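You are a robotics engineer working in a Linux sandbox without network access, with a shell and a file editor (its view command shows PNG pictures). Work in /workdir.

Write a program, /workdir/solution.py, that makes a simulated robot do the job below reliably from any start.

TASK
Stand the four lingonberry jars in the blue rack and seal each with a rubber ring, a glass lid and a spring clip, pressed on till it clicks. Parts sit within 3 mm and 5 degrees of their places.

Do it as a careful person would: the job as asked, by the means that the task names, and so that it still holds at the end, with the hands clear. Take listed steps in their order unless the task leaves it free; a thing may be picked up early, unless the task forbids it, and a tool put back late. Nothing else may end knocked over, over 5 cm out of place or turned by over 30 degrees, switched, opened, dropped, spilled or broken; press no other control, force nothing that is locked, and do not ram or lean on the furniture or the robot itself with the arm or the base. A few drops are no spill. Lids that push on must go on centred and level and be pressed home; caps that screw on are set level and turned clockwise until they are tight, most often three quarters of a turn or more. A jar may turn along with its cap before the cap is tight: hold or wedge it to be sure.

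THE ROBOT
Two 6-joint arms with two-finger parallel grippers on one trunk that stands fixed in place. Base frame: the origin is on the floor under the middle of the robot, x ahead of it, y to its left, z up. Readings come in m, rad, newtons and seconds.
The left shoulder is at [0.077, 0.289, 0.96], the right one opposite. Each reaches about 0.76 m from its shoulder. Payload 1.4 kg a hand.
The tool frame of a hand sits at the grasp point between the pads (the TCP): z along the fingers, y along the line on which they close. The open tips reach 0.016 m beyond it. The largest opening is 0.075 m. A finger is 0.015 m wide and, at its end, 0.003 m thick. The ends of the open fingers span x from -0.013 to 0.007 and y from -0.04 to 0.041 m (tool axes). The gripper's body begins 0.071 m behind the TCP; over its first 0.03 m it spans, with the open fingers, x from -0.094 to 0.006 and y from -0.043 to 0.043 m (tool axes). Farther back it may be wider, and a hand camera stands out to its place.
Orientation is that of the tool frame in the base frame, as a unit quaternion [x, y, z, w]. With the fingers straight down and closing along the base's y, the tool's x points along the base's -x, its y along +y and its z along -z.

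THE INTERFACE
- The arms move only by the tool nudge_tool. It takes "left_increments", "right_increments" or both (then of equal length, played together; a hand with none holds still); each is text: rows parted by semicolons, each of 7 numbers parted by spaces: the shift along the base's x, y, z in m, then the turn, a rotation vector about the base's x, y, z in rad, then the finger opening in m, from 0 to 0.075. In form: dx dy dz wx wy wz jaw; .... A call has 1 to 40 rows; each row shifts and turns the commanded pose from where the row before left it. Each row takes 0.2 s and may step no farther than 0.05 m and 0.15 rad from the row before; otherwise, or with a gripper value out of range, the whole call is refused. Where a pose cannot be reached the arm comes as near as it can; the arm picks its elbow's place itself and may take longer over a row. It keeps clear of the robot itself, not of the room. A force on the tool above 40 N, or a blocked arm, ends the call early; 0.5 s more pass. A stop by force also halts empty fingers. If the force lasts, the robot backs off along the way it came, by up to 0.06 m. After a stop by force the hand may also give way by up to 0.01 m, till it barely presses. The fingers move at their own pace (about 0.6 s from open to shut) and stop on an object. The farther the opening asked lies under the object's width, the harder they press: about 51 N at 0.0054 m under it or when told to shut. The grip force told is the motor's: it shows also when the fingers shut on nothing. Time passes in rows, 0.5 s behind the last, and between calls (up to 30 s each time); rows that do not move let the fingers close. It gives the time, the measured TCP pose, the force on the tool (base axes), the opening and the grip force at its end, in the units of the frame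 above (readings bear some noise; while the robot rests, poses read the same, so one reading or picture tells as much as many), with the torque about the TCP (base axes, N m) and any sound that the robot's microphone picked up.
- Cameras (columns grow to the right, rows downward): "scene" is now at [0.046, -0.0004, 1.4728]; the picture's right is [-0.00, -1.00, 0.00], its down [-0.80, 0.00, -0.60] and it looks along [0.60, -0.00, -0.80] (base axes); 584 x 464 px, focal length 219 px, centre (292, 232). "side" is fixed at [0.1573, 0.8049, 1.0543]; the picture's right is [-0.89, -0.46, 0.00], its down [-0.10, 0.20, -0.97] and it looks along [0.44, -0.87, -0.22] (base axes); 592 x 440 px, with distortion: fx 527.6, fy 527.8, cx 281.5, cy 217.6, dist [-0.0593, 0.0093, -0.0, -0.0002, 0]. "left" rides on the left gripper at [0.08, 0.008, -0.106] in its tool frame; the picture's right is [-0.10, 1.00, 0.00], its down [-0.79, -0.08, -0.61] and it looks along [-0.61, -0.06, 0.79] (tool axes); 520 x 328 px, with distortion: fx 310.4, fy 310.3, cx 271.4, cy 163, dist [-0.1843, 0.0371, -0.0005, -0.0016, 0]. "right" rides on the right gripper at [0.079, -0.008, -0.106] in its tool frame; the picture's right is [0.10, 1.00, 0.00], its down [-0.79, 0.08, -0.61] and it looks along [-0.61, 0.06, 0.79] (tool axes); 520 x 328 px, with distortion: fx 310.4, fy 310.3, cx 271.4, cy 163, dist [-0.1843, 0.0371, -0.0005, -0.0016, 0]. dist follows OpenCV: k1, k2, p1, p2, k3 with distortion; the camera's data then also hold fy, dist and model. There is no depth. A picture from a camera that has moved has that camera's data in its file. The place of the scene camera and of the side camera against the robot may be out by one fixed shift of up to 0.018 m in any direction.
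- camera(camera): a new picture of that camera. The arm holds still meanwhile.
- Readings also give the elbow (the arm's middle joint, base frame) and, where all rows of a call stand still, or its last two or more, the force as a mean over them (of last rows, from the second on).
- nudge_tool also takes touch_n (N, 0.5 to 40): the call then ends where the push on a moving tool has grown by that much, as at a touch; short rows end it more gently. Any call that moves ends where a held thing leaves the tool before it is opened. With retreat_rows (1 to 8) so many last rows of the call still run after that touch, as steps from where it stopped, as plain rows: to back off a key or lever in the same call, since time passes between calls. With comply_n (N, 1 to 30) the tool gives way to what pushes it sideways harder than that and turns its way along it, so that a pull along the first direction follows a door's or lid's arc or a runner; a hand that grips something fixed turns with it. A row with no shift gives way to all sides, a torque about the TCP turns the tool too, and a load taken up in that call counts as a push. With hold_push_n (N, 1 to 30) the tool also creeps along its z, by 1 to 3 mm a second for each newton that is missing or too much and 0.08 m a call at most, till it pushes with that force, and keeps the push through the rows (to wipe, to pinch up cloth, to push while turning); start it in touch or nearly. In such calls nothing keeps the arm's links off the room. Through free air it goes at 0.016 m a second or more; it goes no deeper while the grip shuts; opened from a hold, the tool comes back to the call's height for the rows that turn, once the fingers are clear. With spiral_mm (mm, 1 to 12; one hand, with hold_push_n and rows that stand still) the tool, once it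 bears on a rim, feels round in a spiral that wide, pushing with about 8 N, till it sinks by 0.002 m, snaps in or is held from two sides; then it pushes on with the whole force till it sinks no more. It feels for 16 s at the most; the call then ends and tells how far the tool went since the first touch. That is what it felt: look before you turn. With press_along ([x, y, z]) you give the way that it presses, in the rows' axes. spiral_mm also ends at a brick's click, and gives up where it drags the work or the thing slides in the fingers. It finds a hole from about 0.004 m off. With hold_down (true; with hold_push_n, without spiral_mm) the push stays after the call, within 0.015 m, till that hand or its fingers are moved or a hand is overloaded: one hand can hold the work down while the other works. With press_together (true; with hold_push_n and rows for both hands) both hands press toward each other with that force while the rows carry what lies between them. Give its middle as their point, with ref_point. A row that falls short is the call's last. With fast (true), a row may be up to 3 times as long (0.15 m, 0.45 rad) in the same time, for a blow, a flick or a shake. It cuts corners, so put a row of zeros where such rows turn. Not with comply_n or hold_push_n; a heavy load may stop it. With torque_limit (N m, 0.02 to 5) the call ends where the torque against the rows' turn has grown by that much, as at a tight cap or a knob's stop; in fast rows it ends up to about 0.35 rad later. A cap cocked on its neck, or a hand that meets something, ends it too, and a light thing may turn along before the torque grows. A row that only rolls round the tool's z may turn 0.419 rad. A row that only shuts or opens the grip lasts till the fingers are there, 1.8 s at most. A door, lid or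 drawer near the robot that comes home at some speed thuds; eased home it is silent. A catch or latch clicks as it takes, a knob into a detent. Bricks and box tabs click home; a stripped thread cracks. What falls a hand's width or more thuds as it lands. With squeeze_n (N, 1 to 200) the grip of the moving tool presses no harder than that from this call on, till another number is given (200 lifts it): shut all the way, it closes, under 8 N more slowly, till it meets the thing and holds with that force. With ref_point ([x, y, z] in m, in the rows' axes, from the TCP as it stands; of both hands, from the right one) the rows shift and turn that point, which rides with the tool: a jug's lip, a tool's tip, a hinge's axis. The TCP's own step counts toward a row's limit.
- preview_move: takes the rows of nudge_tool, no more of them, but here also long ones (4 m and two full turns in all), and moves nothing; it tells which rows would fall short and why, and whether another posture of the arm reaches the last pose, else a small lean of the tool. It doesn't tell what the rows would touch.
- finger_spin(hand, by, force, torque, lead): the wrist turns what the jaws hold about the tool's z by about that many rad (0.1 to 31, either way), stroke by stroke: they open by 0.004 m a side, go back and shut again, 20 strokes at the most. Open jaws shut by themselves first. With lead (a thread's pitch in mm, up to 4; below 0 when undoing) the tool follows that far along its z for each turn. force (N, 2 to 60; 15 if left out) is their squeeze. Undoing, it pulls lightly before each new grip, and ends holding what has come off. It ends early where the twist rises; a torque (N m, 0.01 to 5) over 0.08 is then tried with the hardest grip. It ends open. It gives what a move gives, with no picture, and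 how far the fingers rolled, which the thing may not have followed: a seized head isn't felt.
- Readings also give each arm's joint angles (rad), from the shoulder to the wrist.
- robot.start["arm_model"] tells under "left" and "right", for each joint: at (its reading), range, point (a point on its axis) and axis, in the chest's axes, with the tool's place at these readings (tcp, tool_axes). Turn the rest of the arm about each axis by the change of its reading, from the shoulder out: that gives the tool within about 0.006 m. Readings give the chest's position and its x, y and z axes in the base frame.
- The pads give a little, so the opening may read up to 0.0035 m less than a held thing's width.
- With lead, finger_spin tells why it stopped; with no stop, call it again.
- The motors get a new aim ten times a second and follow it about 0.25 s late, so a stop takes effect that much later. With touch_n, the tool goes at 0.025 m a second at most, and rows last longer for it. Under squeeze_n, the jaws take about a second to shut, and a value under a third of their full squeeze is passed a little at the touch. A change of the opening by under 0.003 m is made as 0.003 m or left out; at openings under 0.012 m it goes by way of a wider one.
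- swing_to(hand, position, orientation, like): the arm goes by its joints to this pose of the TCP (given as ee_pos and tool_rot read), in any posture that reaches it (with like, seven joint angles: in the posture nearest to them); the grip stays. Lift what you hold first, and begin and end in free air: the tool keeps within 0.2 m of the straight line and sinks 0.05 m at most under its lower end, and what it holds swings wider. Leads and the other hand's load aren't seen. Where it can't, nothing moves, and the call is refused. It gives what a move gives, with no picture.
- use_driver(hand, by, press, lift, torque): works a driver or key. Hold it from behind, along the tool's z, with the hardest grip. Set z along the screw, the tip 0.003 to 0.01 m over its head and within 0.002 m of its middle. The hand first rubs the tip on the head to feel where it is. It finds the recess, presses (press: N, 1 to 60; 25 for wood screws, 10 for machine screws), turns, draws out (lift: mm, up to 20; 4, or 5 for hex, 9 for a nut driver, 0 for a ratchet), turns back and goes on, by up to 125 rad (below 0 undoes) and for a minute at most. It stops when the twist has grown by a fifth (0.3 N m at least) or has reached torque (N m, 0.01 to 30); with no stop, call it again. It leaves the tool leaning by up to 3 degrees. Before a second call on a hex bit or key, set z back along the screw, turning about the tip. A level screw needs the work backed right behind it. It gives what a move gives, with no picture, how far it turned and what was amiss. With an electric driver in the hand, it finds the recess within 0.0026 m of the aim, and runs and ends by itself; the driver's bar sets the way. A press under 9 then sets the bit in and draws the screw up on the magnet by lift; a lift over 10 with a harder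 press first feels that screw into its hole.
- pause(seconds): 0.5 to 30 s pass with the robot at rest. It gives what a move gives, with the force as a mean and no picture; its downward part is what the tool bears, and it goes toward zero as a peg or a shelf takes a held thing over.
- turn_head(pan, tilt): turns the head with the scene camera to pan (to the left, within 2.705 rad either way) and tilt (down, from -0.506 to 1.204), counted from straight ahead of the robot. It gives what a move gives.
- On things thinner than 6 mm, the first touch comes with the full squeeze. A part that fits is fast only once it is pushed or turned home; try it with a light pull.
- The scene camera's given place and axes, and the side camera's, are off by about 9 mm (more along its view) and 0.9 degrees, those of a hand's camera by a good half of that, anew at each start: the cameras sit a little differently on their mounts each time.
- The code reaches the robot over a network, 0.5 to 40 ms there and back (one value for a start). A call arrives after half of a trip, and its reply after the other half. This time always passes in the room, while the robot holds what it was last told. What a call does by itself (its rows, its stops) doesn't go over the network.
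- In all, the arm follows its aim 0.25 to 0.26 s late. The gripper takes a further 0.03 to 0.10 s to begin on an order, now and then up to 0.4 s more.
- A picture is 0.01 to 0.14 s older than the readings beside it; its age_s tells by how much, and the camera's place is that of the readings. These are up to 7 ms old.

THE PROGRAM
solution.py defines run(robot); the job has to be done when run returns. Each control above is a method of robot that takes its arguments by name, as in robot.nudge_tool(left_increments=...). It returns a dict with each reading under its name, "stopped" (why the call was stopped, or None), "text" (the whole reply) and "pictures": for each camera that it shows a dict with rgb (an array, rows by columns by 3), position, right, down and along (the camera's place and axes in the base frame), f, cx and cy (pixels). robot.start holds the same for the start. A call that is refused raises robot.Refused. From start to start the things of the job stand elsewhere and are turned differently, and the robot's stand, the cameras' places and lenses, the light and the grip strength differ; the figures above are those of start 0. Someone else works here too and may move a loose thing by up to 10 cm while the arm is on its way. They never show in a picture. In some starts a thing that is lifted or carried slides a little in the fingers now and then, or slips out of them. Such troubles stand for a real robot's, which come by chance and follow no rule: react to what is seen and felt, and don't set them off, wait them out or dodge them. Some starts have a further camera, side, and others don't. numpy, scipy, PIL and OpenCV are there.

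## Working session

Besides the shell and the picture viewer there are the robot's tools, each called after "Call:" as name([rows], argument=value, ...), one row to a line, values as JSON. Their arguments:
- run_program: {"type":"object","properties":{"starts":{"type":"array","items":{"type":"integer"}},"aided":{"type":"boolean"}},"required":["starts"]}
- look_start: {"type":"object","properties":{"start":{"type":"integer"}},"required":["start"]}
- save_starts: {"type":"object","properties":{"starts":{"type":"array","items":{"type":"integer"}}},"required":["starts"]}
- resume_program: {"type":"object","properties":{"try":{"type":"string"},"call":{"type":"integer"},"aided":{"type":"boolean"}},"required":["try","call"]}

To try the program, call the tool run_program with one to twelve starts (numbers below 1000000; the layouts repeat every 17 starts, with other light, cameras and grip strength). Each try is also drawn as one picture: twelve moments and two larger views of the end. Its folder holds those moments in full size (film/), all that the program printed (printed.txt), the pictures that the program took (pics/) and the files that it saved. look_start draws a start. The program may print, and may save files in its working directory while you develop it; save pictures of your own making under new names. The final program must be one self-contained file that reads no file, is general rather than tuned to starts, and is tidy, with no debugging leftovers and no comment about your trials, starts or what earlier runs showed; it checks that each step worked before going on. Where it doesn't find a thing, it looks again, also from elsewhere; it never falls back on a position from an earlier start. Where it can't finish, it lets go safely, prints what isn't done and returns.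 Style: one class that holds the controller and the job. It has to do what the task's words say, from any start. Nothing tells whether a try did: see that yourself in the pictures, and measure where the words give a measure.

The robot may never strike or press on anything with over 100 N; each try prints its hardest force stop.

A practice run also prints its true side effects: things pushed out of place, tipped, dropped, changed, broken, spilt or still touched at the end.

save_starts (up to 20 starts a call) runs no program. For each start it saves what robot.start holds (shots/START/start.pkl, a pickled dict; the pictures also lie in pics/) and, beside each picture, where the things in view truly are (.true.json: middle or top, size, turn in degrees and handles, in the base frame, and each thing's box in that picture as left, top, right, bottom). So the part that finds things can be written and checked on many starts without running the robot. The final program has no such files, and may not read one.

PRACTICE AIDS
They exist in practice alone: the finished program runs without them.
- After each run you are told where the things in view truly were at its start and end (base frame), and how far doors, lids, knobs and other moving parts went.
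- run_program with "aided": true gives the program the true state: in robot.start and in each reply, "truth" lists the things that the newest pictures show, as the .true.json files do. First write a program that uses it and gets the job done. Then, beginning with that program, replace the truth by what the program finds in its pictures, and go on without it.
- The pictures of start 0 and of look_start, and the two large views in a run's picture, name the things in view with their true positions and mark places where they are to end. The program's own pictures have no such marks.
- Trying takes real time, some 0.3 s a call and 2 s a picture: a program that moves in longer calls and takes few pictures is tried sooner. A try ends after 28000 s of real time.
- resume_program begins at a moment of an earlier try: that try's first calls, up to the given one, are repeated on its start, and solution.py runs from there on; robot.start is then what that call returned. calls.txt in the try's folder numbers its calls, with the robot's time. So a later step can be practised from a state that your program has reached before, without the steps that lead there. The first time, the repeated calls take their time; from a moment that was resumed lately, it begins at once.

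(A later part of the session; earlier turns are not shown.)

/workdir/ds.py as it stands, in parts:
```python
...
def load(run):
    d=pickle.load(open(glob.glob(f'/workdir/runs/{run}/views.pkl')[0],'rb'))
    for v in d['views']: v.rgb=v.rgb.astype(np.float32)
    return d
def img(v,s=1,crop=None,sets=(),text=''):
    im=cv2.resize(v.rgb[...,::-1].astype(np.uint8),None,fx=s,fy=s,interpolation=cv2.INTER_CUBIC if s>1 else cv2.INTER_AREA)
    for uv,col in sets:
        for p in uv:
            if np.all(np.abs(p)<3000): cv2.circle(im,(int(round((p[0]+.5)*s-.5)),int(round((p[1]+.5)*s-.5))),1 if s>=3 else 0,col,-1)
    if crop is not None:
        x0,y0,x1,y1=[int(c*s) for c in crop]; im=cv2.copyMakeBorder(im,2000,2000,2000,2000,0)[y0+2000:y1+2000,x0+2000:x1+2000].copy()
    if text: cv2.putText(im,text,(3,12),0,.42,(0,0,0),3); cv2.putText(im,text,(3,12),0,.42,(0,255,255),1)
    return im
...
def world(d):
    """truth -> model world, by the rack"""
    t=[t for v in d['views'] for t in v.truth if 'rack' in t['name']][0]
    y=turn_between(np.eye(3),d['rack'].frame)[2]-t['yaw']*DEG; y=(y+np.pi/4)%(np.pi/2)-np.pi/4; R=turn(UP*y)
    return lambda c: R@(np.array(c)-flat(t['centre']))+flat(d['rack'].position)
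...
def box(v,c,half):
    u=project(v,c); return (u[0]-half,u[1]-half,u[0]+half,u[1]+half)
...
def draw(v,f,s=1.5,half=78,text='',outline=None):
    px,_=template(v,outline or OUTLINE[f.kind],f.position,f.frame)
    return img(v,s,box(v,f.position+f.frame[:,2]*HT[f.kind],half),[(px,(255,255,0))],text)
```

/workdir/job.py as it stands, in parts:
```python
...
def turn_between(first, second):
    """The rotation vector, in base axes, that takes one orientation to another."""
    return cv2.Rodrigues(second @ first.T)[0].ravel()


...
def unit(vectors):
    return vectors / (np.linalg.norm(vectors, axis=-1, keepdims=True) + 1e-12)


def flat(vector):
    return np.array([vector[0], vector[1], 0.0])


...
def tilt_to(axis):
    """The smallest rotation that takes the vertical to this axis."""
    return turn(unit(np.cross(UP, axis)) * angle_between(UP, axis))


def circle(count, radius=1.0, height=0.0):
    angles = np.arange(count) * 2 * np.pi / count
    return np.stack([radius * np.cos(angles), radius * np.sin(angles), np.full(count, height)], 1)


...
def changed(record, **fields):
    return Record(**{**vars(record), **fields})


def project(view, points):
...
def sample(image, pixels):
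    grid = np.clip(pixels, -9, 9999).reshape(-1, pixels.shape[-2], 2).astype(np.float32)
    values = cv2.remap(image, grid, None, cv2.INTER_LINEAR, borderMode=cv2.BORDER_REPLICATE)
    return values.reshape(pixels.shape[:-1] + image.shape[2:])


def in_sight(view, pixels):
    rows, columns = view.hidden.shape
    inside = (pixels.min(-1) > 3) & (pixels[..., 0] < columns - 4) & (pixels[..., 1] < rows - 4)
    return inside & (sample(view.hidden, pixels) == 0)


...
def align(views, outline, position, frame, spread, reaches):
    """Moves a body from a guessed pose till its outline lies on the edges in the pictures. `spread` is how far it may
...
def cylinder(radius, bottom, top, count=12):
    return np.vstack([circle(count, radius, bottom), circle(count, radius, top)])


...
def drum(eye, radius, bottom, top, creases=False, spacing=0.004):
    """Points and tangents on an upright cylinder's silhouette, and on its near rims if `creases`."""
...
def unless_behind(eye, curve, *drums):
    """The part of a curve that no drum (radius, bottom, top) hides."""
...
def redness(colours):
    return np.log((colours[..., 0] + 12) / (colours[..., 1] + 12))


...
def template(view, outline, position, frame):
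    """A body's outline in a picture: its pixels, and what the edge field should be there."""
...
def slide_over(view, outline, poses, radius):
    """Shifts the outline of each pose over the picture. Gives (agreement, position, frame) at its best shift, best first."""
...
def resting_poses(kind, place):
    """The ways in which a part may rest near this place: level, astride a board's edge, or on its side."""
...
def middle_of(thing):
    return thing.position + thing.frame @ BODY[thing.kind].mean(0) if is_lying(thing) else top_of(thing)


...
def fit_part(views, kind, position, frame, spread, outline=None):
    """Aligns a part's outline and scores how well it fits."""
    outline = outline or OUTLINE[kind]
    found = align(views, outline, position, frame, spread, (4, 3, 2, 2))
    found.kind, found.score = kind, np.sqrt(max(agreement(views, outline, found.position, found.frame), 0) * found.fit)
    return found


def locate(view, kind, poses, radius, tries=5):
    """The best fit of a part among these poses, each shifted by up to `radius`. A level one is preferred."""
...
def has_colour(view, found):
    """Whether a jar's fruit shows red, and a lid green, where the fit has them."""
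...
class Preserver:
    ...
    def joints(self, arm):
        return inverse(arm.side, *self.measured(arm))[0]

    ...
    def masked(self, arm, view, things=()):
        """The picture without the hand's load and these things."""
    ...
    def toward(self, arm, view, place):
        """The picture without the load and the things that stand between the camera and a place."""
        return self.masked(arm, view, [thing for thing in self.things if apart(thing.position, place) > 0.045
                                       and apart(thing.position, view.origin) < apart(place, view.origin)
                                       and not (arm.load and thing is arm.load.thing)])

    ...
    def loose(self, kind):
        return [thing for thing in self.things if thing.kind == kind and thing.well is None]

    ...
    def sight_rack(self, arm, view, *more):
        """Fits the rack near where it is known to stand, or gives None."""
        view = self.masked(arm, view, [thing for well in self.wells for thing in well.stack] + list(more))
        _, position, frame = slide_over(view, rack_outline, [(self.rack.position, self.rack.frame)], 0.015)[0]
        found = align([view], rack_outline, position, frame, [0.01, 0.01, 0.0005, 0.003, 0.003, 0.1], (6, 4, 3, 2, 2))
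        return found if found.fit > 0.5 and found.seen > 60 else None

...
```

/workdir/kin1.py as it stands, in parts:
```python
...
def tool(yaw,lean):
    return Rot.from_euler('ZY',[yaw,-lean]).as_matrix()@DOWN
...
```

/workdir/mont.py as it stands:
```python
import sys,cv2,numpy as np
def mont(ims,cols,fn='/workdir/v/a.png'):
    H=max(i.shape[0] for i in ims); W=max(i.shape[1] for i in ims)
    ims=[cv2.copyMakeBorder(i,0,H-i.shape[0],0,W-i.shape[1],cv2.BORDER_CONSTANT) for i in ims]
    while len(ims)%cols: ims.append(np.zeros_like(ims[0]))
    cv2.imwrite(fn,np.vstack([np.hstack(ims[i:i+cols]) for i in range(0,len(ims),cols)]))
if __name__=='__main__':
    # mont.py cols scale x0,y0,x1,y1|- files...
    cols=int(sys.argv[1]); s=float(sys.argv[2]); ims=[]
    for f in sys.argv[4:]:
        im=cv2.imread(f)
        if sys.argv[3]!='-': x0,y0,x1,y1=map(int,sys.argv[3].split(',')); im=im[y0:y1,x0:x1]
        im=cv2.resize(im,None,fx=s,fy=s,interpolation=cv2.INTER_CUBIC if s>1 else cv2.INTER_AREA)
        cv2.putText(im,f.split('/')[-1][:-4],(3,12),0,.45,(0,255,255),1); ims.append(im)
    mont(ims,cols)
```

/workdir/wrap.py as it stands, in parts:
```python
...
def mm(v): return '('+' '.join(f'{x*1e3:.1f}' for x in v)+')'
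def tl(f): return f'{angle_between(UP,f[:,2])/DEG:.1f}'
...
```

View /workdir/v/a.png

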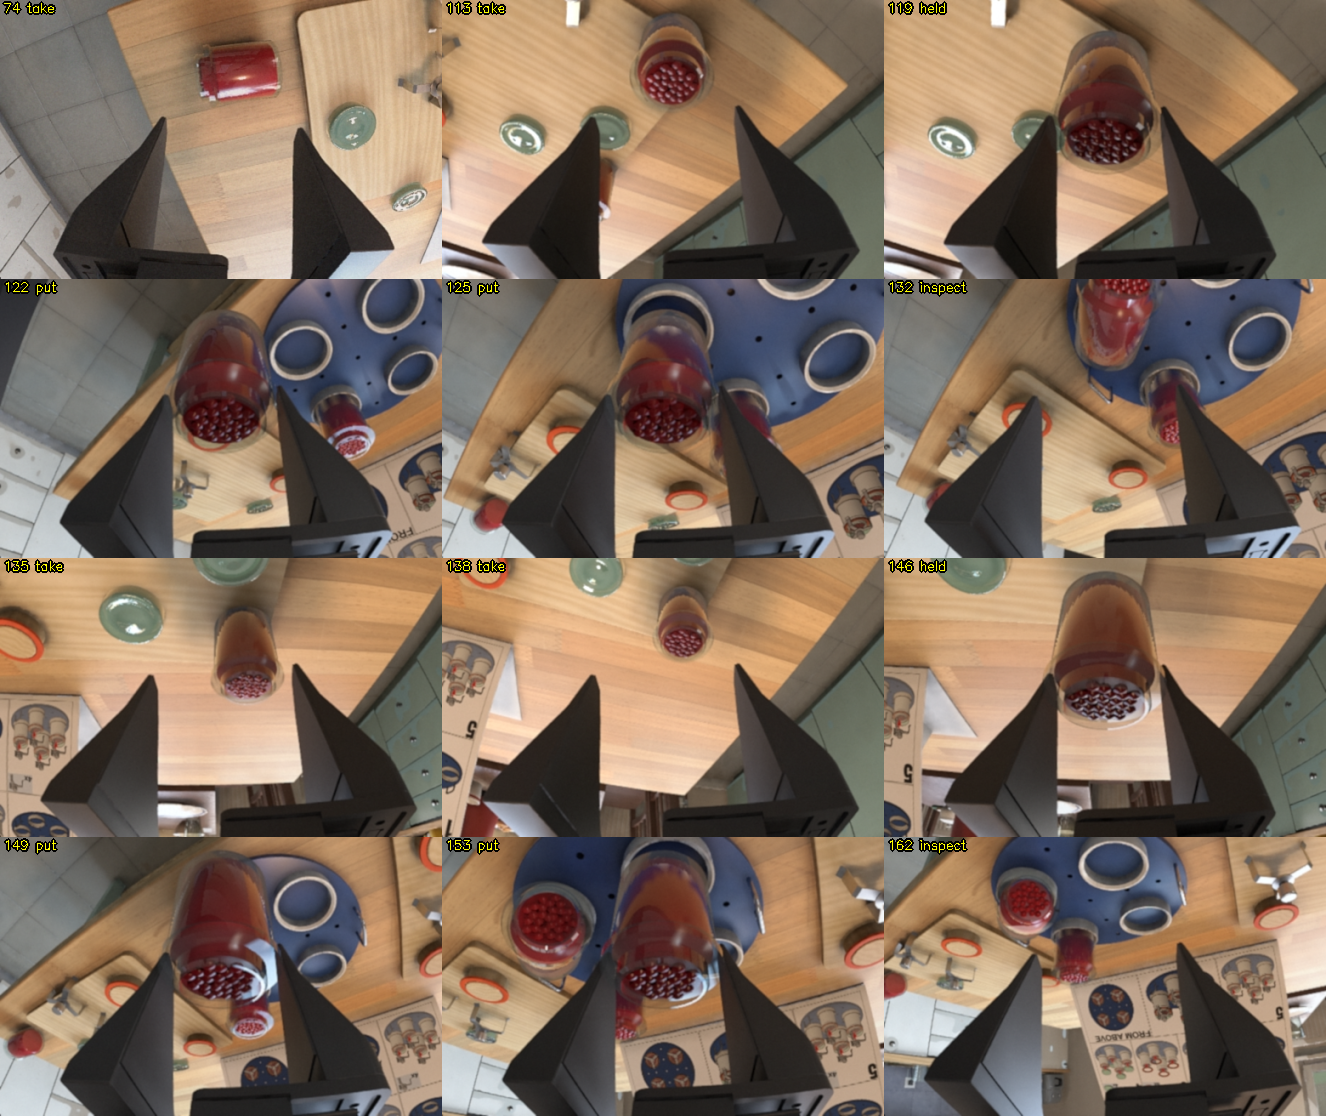

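```bash
cd /workdir && cat > t9.py <<'E'
from ds import *
d=load(sys.argv[1]); calls=[int(a) for a in sys.argv[2:]]
V=d['views']; out=[]
for i,v in enumerate(V):
    if v.call in calls:
        s=pickle.loads(v.snap); n=pickle.loads(V[i+1].snap); l=n['load'] or s['load']
        p,f=v.tool; pos=p+f@l.position; fr=f@l.frame
        px,_=template(v,OUTLINE[l.thing.kind],pos,fr)
        rk=n['rack']; rx,_=template(v,rack_outline,rk.position,rk.frame)
        out.append(img(v,2,(150,0,400,230),[(px,(255,255,0)),(rx,(0,255,0))],f'{v.call} tilt {tl(fr)}'))
mont(out,3)
E
sed -i 's/cv2.circle(im,(int(round((p\[0\]+.5)\*s-.5)),int(round((p\[1\]+.5)\*s-.5))),1 if s>=3 else 0,col,-1)/cv2.circle(im,(int(round((p[0]+.5)*s-.5)),int(round((p[1]+.5)*s-.5))),1 if s>=2 else 0,col,-1)/' ds.py; python3 t9.py 042_start2 56 59 62 119 122 125
```

```text
(no output)
```

View /workdir/v/a.png

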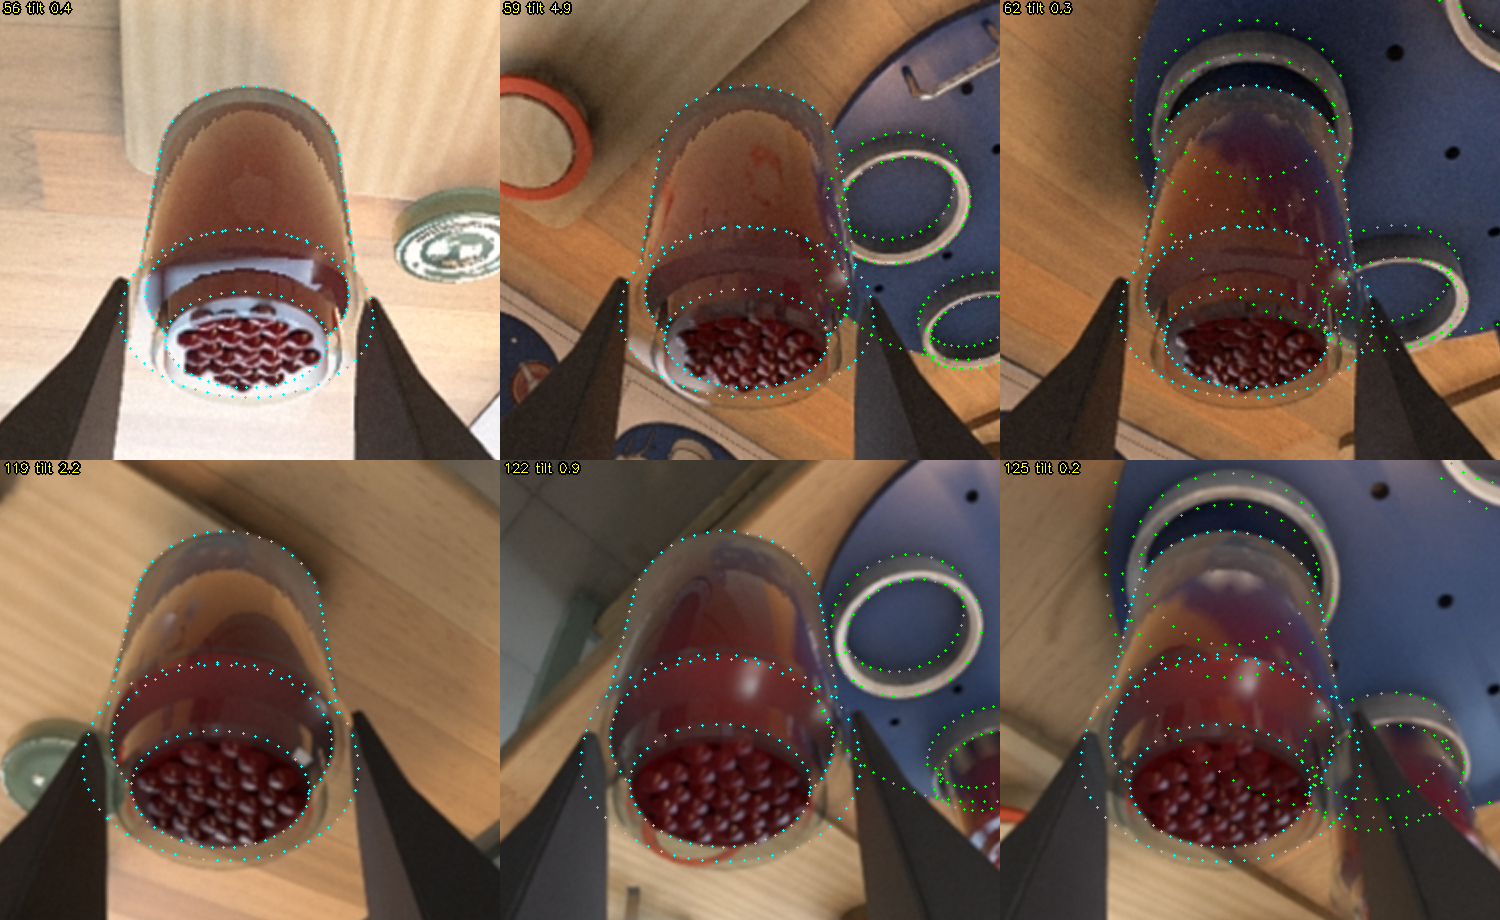

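```bash
cd /workdir && cat >> ds.py <<'E'
def state(d,v,after=False):
    V=d['views']; i=[k for k,w in enumerate(V) if w is v][0]
    s=pickle.loads((V[min(i+1,len(V)-1)] if after else v).snap)
    b=Preserver.__new__(Preserver); b.things=s['things']; b.pegs=[]; b.rack=s['rack']; b.wells=s['wells']; b.arms=[changed(a,load=None) for a in d['arms']]
    arm=[a for a in b.arms if a.name==v.arm][0]; arm.load=s['load']; arm.mount=v.mount
    return b,arm,s['well']
E
cat > t10.py <<'E'
from ds import *
d=load(sys.argv[1]); out=[]
for v in d['views']:
    if v.call in [int(a) for a in sys.argv[2:]]:
        b,arm,well=state(d,v)
        r=b.sight_rack(arm,v); l=arm.load
        foot=v.tool[0]+v.tool[1]@l.position
        seat=r.position+r.frame@well.place
        print(v.call,mm(r.position-b.rack.position),mm(seat-b.seat(well,'jar')),round(r.fit,2),r.seen,'foot-seat',mm(foot-seat),'joints',v.joints.round(2))
        w=b.masked(arm,v,[t for x in b.wells for t in x.stack])
        r2=align([w],rack_outline,r.position,r.frame,[.01]*3+[.05]*3,(4,3,2,2)); print('   free',mm(r2.position+r2.frame@well.place-seat),turn_between(r.frame,r2.frame)/DEG,r2.fit)
        rx,_=template(v,rack_outline,r.position,r.frame)
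        out.append(img(v,2,(150,0,520,200),[(rx[in_sight(w,rx)],(0,255,0))],f'{v.call}'))
mont(out,2)
E
python3 t10.py 042_start2 59 62 122 125 149 153
```

```text
59 (0.2 -0.0 -0.0) (0.1 -0.1 -1.6) 0.73 296 foot-seat (3.9 -94.1 80.2) joints [ 0.55  0.99  0.67  1.29  1.56 -0.13]
   free (0.0 0.0 -0.0) [0.0007 0.0214 0.014 ] 0.7331081081081081
62 (0.8 2.2 1.2) (0.9 2.3 -0.3) 0.73 188 foot-seat (-1.3 -2.6 27.6) joints [0.7  1.2  0.46 1.2  1.58 0.  ]
   free (-0.2 -0.2 0.6) [-0.1304 -0.1307 -0.0618] 0.6951871657754011
122 (0.4 -2.8 0.4) (0.5 -3.0 -0.9) 0.7 210 foot-seat (-89.5 -18.8 83.2) joints [0.89 0.35 1.72 0.87 1.59 0.13]
   free (-0.5 0.1 0.8) [-0.3574  0.048  -0.1452] 0.6966824644549763
125 (0.1 2.1 0.7) (-0.0 2.2 -0.9) 0.7 155 foot-seat (-0.5 -1.7 28.4) joints [ 0.69  0.6   1.59  0.74  1.55 -0.07]
   free (-0.0 0.1 0.5) [-0.4595 -0.0775 -0.0522] 0.7115384615384616
149 (-1.2 0.1 0.1) (-0.7 0.5 -1.4) 0.69 137 foot-seat (-88.1 -42.6 85.6) joints [0.69 0.21 1.91 0.82 1.6  0.16]
   free (-0.4 -0.1 0.5) [-0.4545  0.0472  0.0514] 0.6861313868613139
153 (1.0 4.2 0.5) (0.5 3.7 -1.3) 0.75 73 foot-seat (-2.1 -3.3 28.2) joints [ 0.46  0.3   2.05  0.4   1.56 -0.07]
   free (0.4 -0.1 -0.4) [-0.602  -0.8178 -0.1985] 0.8108108108108109
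```

View /workdir/v/a.png

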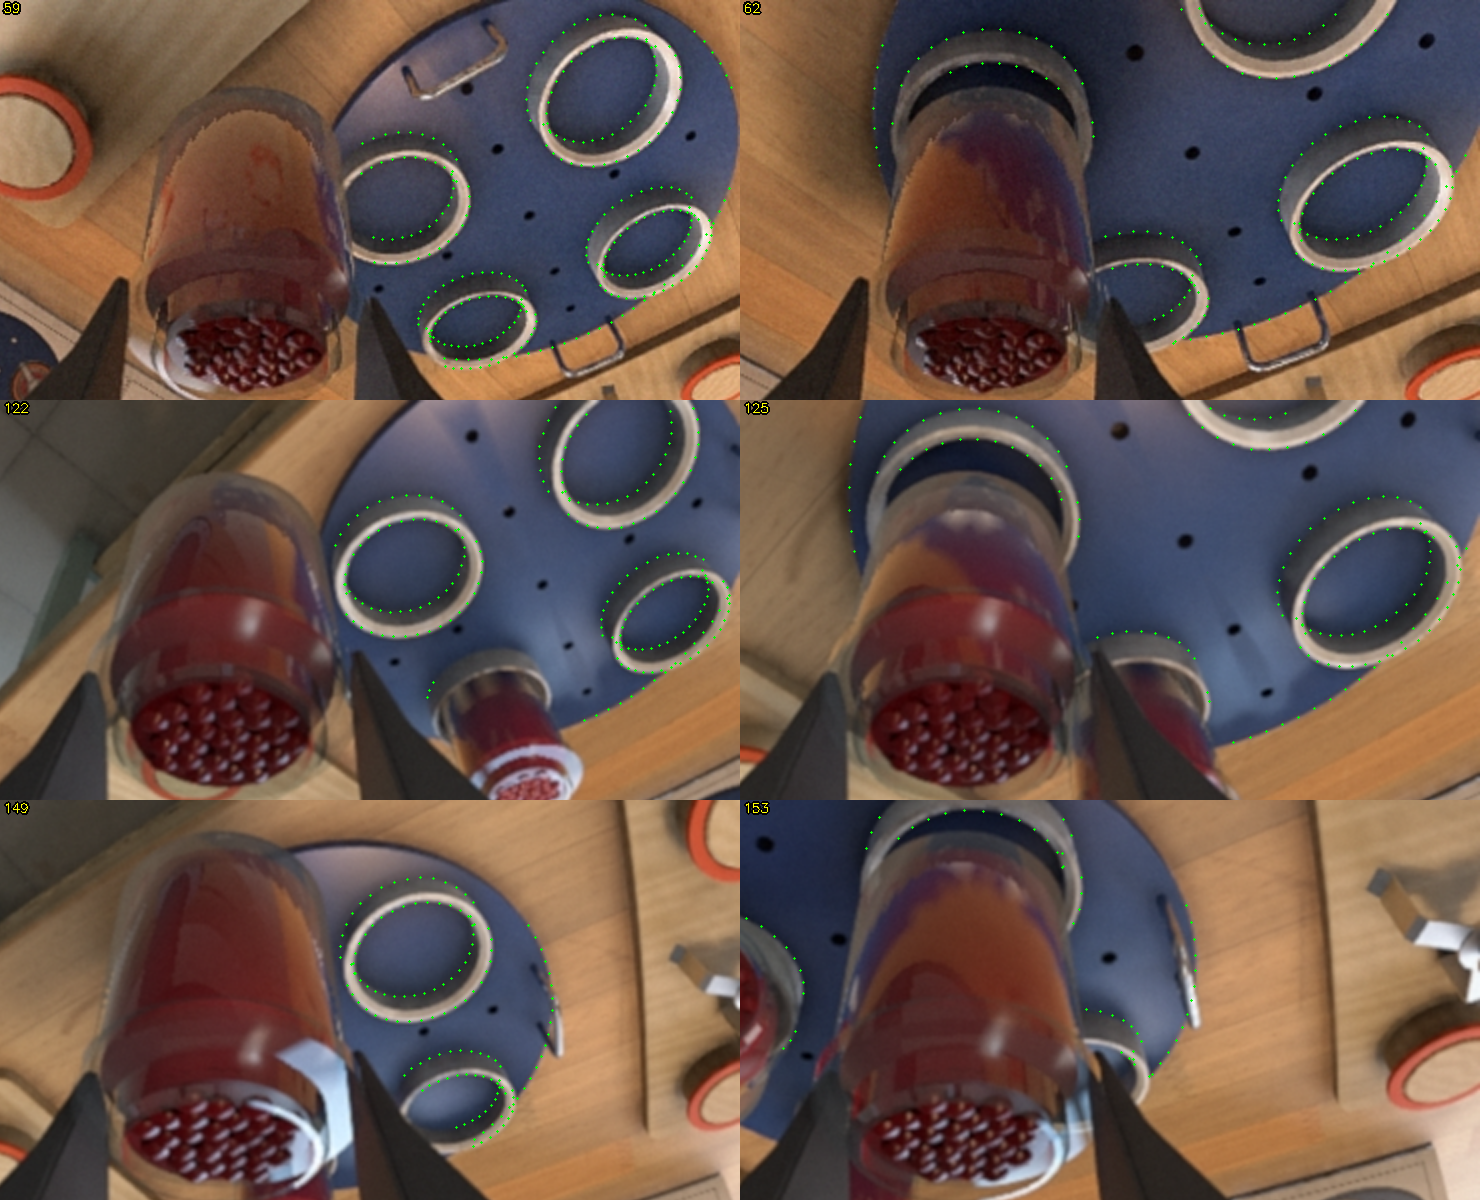

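```bash
cd /workdir && tail -3 runs/042_start2/out.txt | cut -c1-200; cat > t11.py <<'E'
from ds import *
d=load(sys.argv[1]); out=[]
for v in d['views']:
    if v.call in [int(a) for a in sys.argv[2:]]:
        b,arm,well=state(d,v); th=min(b.loose('jar'),key=lambda t:np.linalg.norm(project(v,middle_of(t))-(260,100)))
        w=b.toward(arm,v,th.position)
        f=locate(w,'jar',[(th.position,th.frame)]+resting_poses('jar',middle_of(th)),.025)
        pts=cylinder(0.012,0.055,0.066); px=project(v,f.position+pts@f.frame.T)
        print(v.call,f.score,f.fit,f.position,f.frame[:,2],has_colour(w,f),np.percentile(redness(sample(v.rgb,px)),[30,50,70]))
        out.append(draw(v,f,3,78,f'{v.call}'))
mont(out,3)
E
python3 t11.py 042_start2 74 184 236 135 138
```

```text
[931 1584s] LIMIT
[931 1584s] stacks [1, 1, 2, 0]
[931 1584s] real 2430
74 0.38281410340369015 0.4834123222748815 [ 0.3195 -0.4019  0.7774] [0.9992 0.0152 0.0371] True [0.3835 0.7035 0.8134]
135 0.6348270115525725 0.6157894736842106 [0.5389 0.5193 0.7533] [ 0.0636 -0.0143  0.9979] False [0.4393 0.4933 0.5469]
138 0.726194653708589 0.6935483870967742 [0.5475 0.5188 0.7519] [ 0.015  -0.0102  0.9998] True [0.4827 0.5861 0.7062]
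184 0.41789977812183 0.5458515283842795 [ 0.3739 -0.3747  0.7679] [-0.1021 -0.9937 -0.0461] True [0.6243 0.7304 0.8141]
236 0.40470469957226995 0.49783549783549785 [ 0.3742 -0.3736  0.7678] [-0.1089 -0.9938 -0.0213] True [0.6177 0.6979 0.9159]
```

View /workdir/v/a.png

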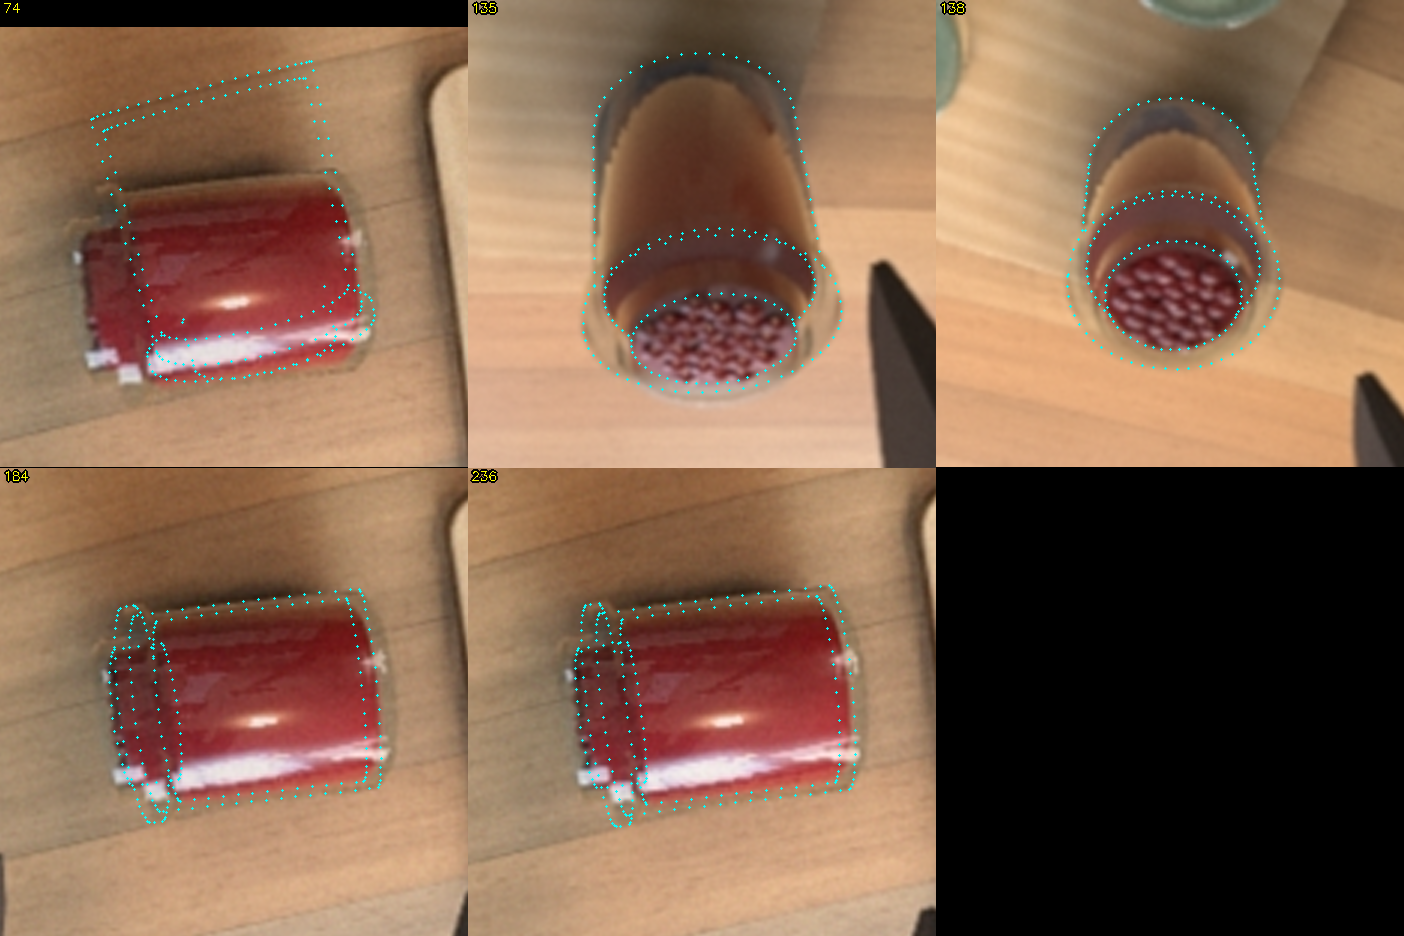

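```bash
cd /workdir && cat > t12.py <<'E'
from ds import *
import glob
C=[]
for r in sorted(glob.glob('runs/0[34]*/views.pkl')):
    r=r.split('/')[1]
    try: d=load(r); W=world(d)
    except Exception as e: continue
    T={}
    for v in d['views']:
        for t in v.truth or []:
            if 'jar' in t['name'] and 80<t['tilt']<100 and .76<t['centre'][2]<.79: T.setdefault(tuple(np.round(t['centre'],2)),t)
    for t in T.values():
        c=W(t['centre']); n=0
        for v in d['views']:
            if not any(np.linalg.norm(np.array(x['centre'])-t['centre'])<.003 for x in v.truth or []): continue
            px=project(v,c+cylinder(.04,-.02,.02))
            if in_sight(v,px).all() and n<5:
                n+=1; C.append((r,v,c,t))
print(len(C),[(r,v.call,round(np.linalg.norm(c-v.origin),2)) for r,v,c,t in C])
for r,v,c,t in C:
    if hasattr(v,'field'): del v.field
pickle.dump([(r,changed(v,rgb=v.rgb.astype(np.uint8),snap=None),c,t) for r,v,c,t in C],open('lying.pkl','wb'))
mont([img(v,2,box(v,c,55),text=f'{r} {v.call}') for r,v,c,t in C[:42]],7)
E
python3 t12.py
```

```text
49 [('031_start2', 16, np.float64(0.69)), ('031_start2', 65, np.float64(0.36)), ('031_start2', 74, np.float64(0.22)), ('031_start5', 16, np.float64(0.8)), ('031_start5', 19, np.float64(0.81)), ('031_start5', 83, np.float64(0.33)), ('033_start14', 19, np.float64(0.36)), ('033_start14', 31, np.float64(0.21)), ('033_start16', 68, np.float64(0.35)), ('033_start16', 77, np.float64(0.22)), ('033_start4', 22, np.float64(0.42)), ('033_start7', 19, np.float64(0.56)), ('033_start7', 22, np.float64(0.49)), ('033_start7', 28, np.float64(0.45)), ('033_start7', 31, np.float64(0.53)), ('033_start7', 34, np.float64(0.4)), ('034_start0', 22, np.float64(0.44)), ('034_start0', 32, np.float64(0.62)), ('034_start0',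 91, np.float64(0.76)), ('034_start0', 94, np.float64(0.65)), ('034_start0', 97, np.float64(0.45)), ('034_start0', 784, np.float64(0.33)), ('034_start0', 796, np.float64(0.35)), ('034_start0', 810, np.float64(0.33)), ('034_start0', 822, np.float64(0.34)), ('034_start0', 836, np.float64(0.33)), ('034_start2', 16, np.float64(0.69)), ('034_start2', 41, np.float64(0.37)), ('035_start0', 22, np.float64(0.44)), ('035_start0', 32, np.float64(0.62)), ('035_start1', 22, np.float64(0.34)), ('036_start1', 22, np.float64(0.34)), ('036_start18', 22, np.float64(0.35)), ('037_start0', 22, np.float64(0.44)), ('037_start0', 32, np.float64(0.62)), ('038_start0', 22, np.float64(0.44)), ('038_start0', 32, np.float64(0.62)), ('039_start0', 22, np.float64(0.44)), ('039_start0', 32, np.float64(0.62)), ('040_start1', 22, np.float64(0.34)), ('040_start2', 16, np.float64(0.69)), ('040_start2', 41, np.float64(0.37)), ('041_start2', 16, np.float64(0.69)), ('041_start2', 41, np.float64(0.37)), ('042_start2', 16, np.float64(0.69)), ('042_start2', 41, np.float64(0.37)), ('042_start2', 74, np.float64(0.25)), ('042_start2', 77, np.float64(0.36)), ('042_start2', 91, np.float64(0.3))]
```

View /workdir/v/a.png

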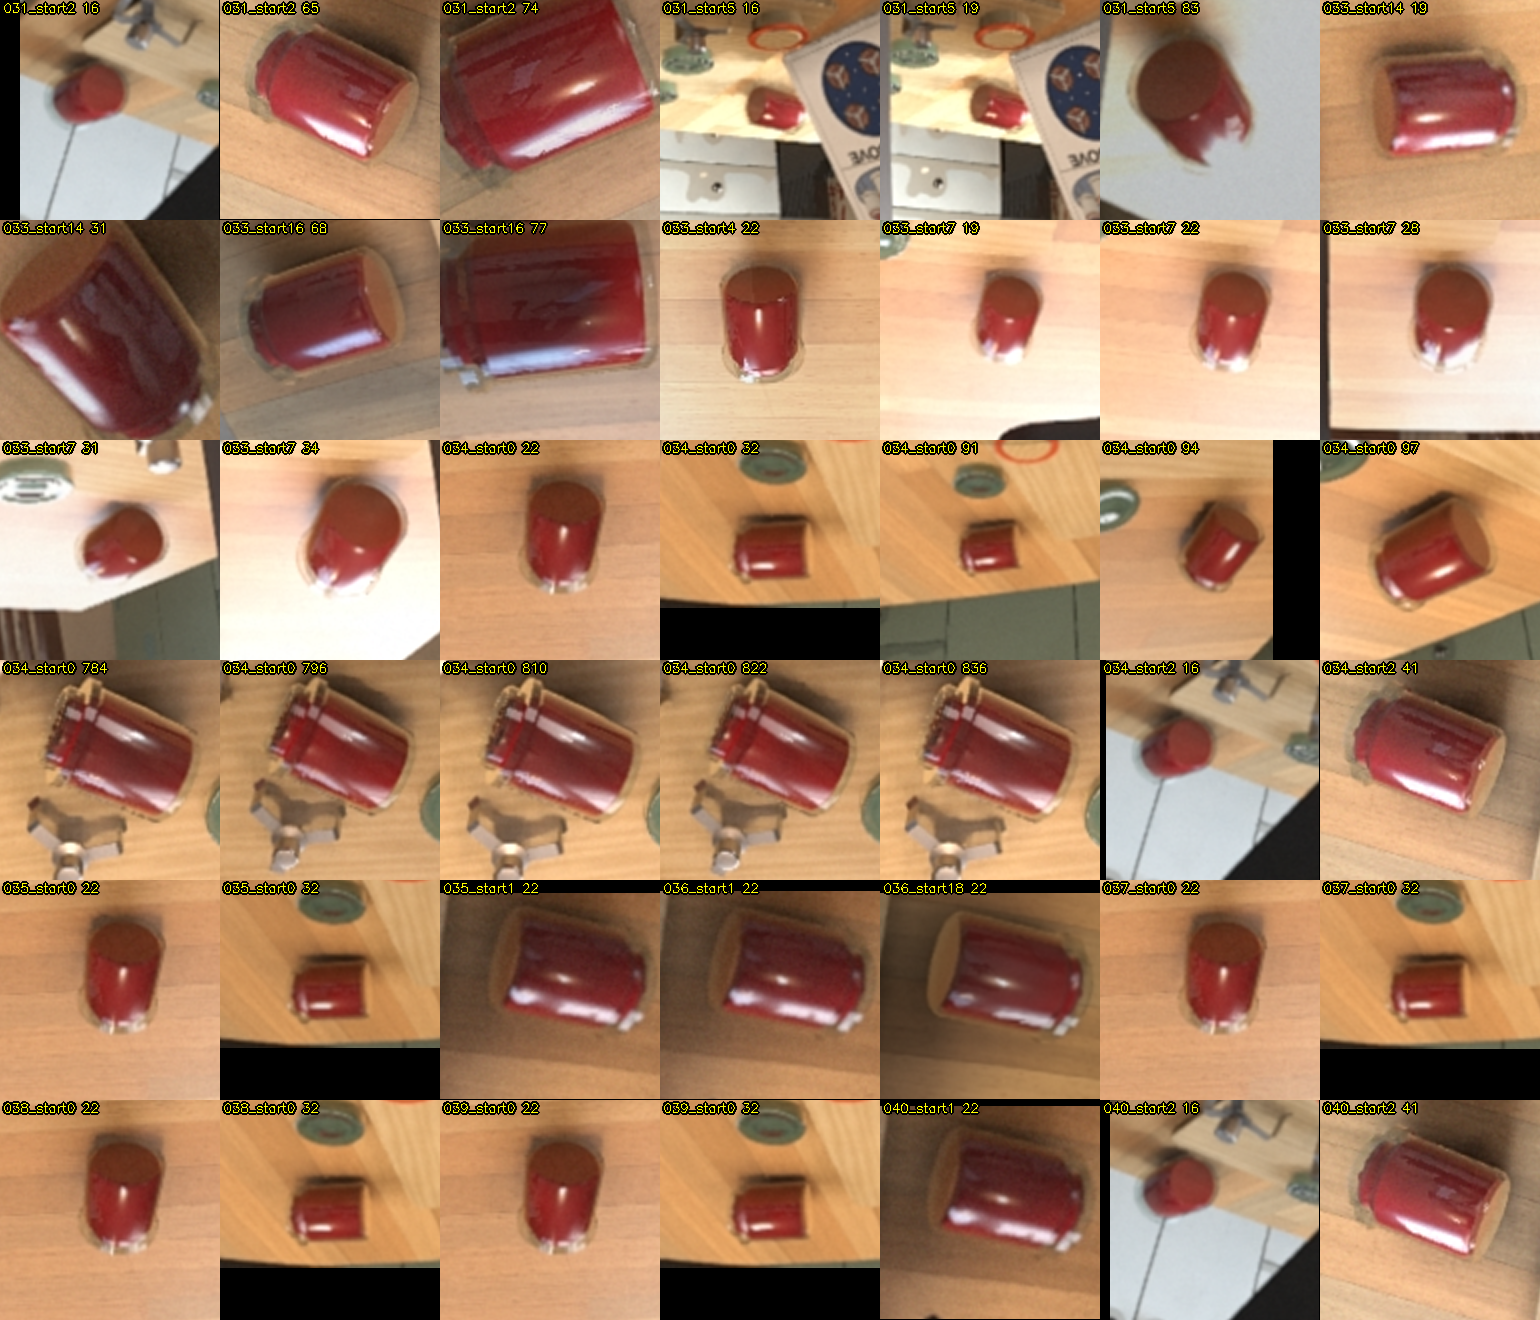

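```bash
cd /workdir && cat > t13.py <<'E'
from ds import *
C=pickle.load(open('lying.pkl','rb'))
keep=[('031_start2',65),('031_start2',74),('033_start14',19),('033_start14',31),('033_start16',68),('033_start16',77),('033_start4',22),('033_start7',34),('034_start0',22),('034_start0',97),('034_start0',784),('034_start2',41),('035_start1',22),('036_start18',22),('042_start2',74),('042_start2',77),('042_start2',91)]
C=[(r,changed(v,rgb=v.rgb.astype(np.float32)),c,t) for r,v,c,t in C if (r,v.call) in keep]
def mk(g):
    g=np.array(g)*MM
    def o(eye):
        fruit,heap=(g[0],g[1],g[2]),(g[3],g[2],g[4])
        cv=[(*unless_behind(eye,drum(eye,*fruit,spacing=.003),heap),redness,.06),(*unless_behind(eye,drum(eye,*heap,spacing=.003),fruit),redness,.06)]
        return cv
    return o
g=[23.5,2,56,18.4,68]
P=[]
for r,v,c,t in C:
    poses=[(flat(c)+UP*c[2]-flat(a)*.036,tilt_to(unit(a+UP*.04))) for a in circle(45)]
    R=slide_over(v,mk(g),poses,.025)[:4]
    f=max([fit_part([v],'jar',p,fr,[.005,.005,.0005,.01,.01,.1],mk(g)) for _,p,fr in R],key=lambda f:f.score); P.append(f)
def ev(g,upd=False):
    F=[fit_part([v],'jar',f.position,f.frame,[.003,.003,.0002,.005,.005,.05],mk(g)) for (r,v,c,t),f in zip(C,P)]
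    if upd: P[:]=F
    return np.mean([f.score for f in F])
best=ev(g); print(best)
for st in (1.5,.7,.35):
    for i in range(5):
        for s in (1,-1):
            while True:
                h=list(g); h[i]+=s*st*(.5 if i in(0,3) else 1); e=ev(h)
                if e>best+.001: best,g=e,h
                else: break
    best=ev(g,True); print(st,np.round(g,2),best)
mont([draw(v,f,2,58,f'{f.score:.2f} z{f.position[2]:.3f}',mk(g)) for (r,v,c,t),f in zip(C,P)],6)
E
python3 t13.py
```

```text
0.6158339040090249
1.5 [23.5   5.   56.   17.65 68.  ] 0.6854380733695515
0.7 [23.85  5.   56.   17.65 68.  ] 0.6967470722608535
0.35 [24.02  5.   55.65 17.65 68.  ] 0.7006729751007095
```

View /workdir/v/a.png

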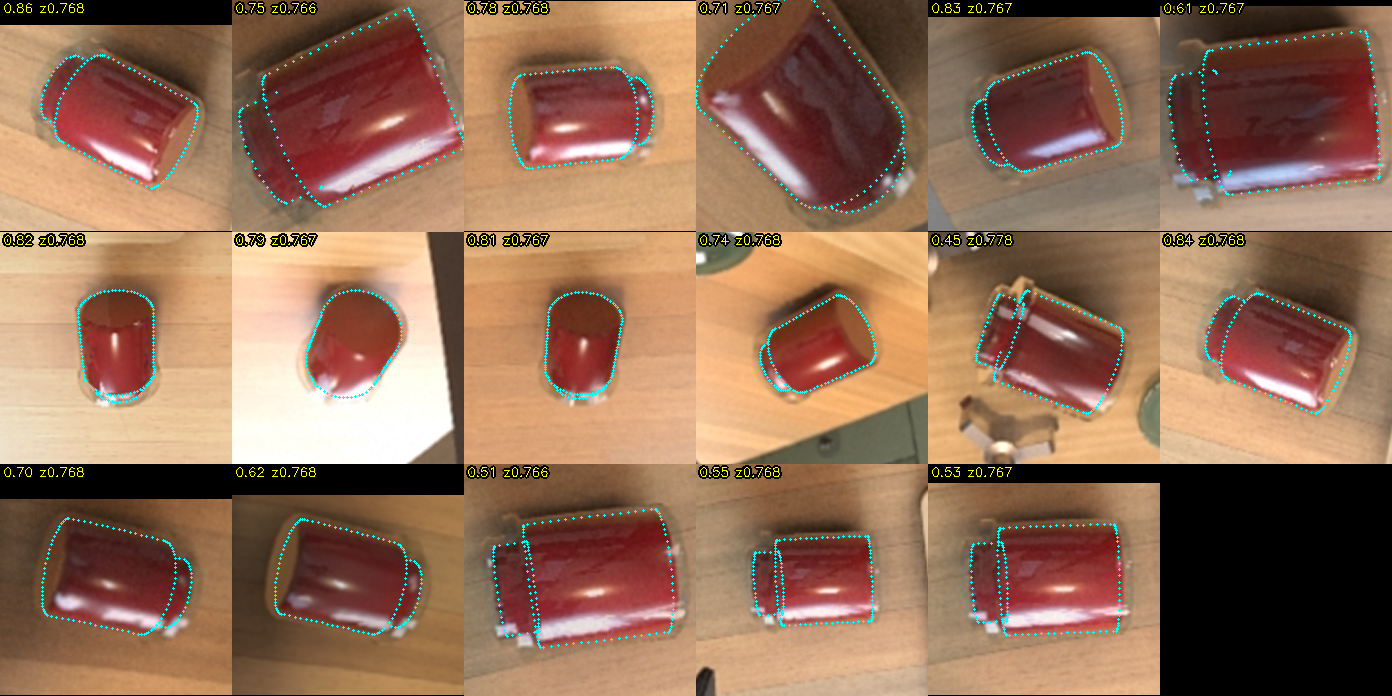

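```bash
cd /workdir && cat > t14.py <<'E'
from ds import *
d=load(sys.argv[1]); out=[]
for v in d['views']:
    if v.call in [int(a) for a in sys.argv[2:]]:
        b,arm,well=state(d,v)
        out.append(img(v,3,box(v,b.seat(well,'ring'),80),text=f'{v.call} {v.tag}'))
mont(out,3)
E
python3 t14.py 042_start2 290 294 302 305 313 71
```

```text
(no output)
```

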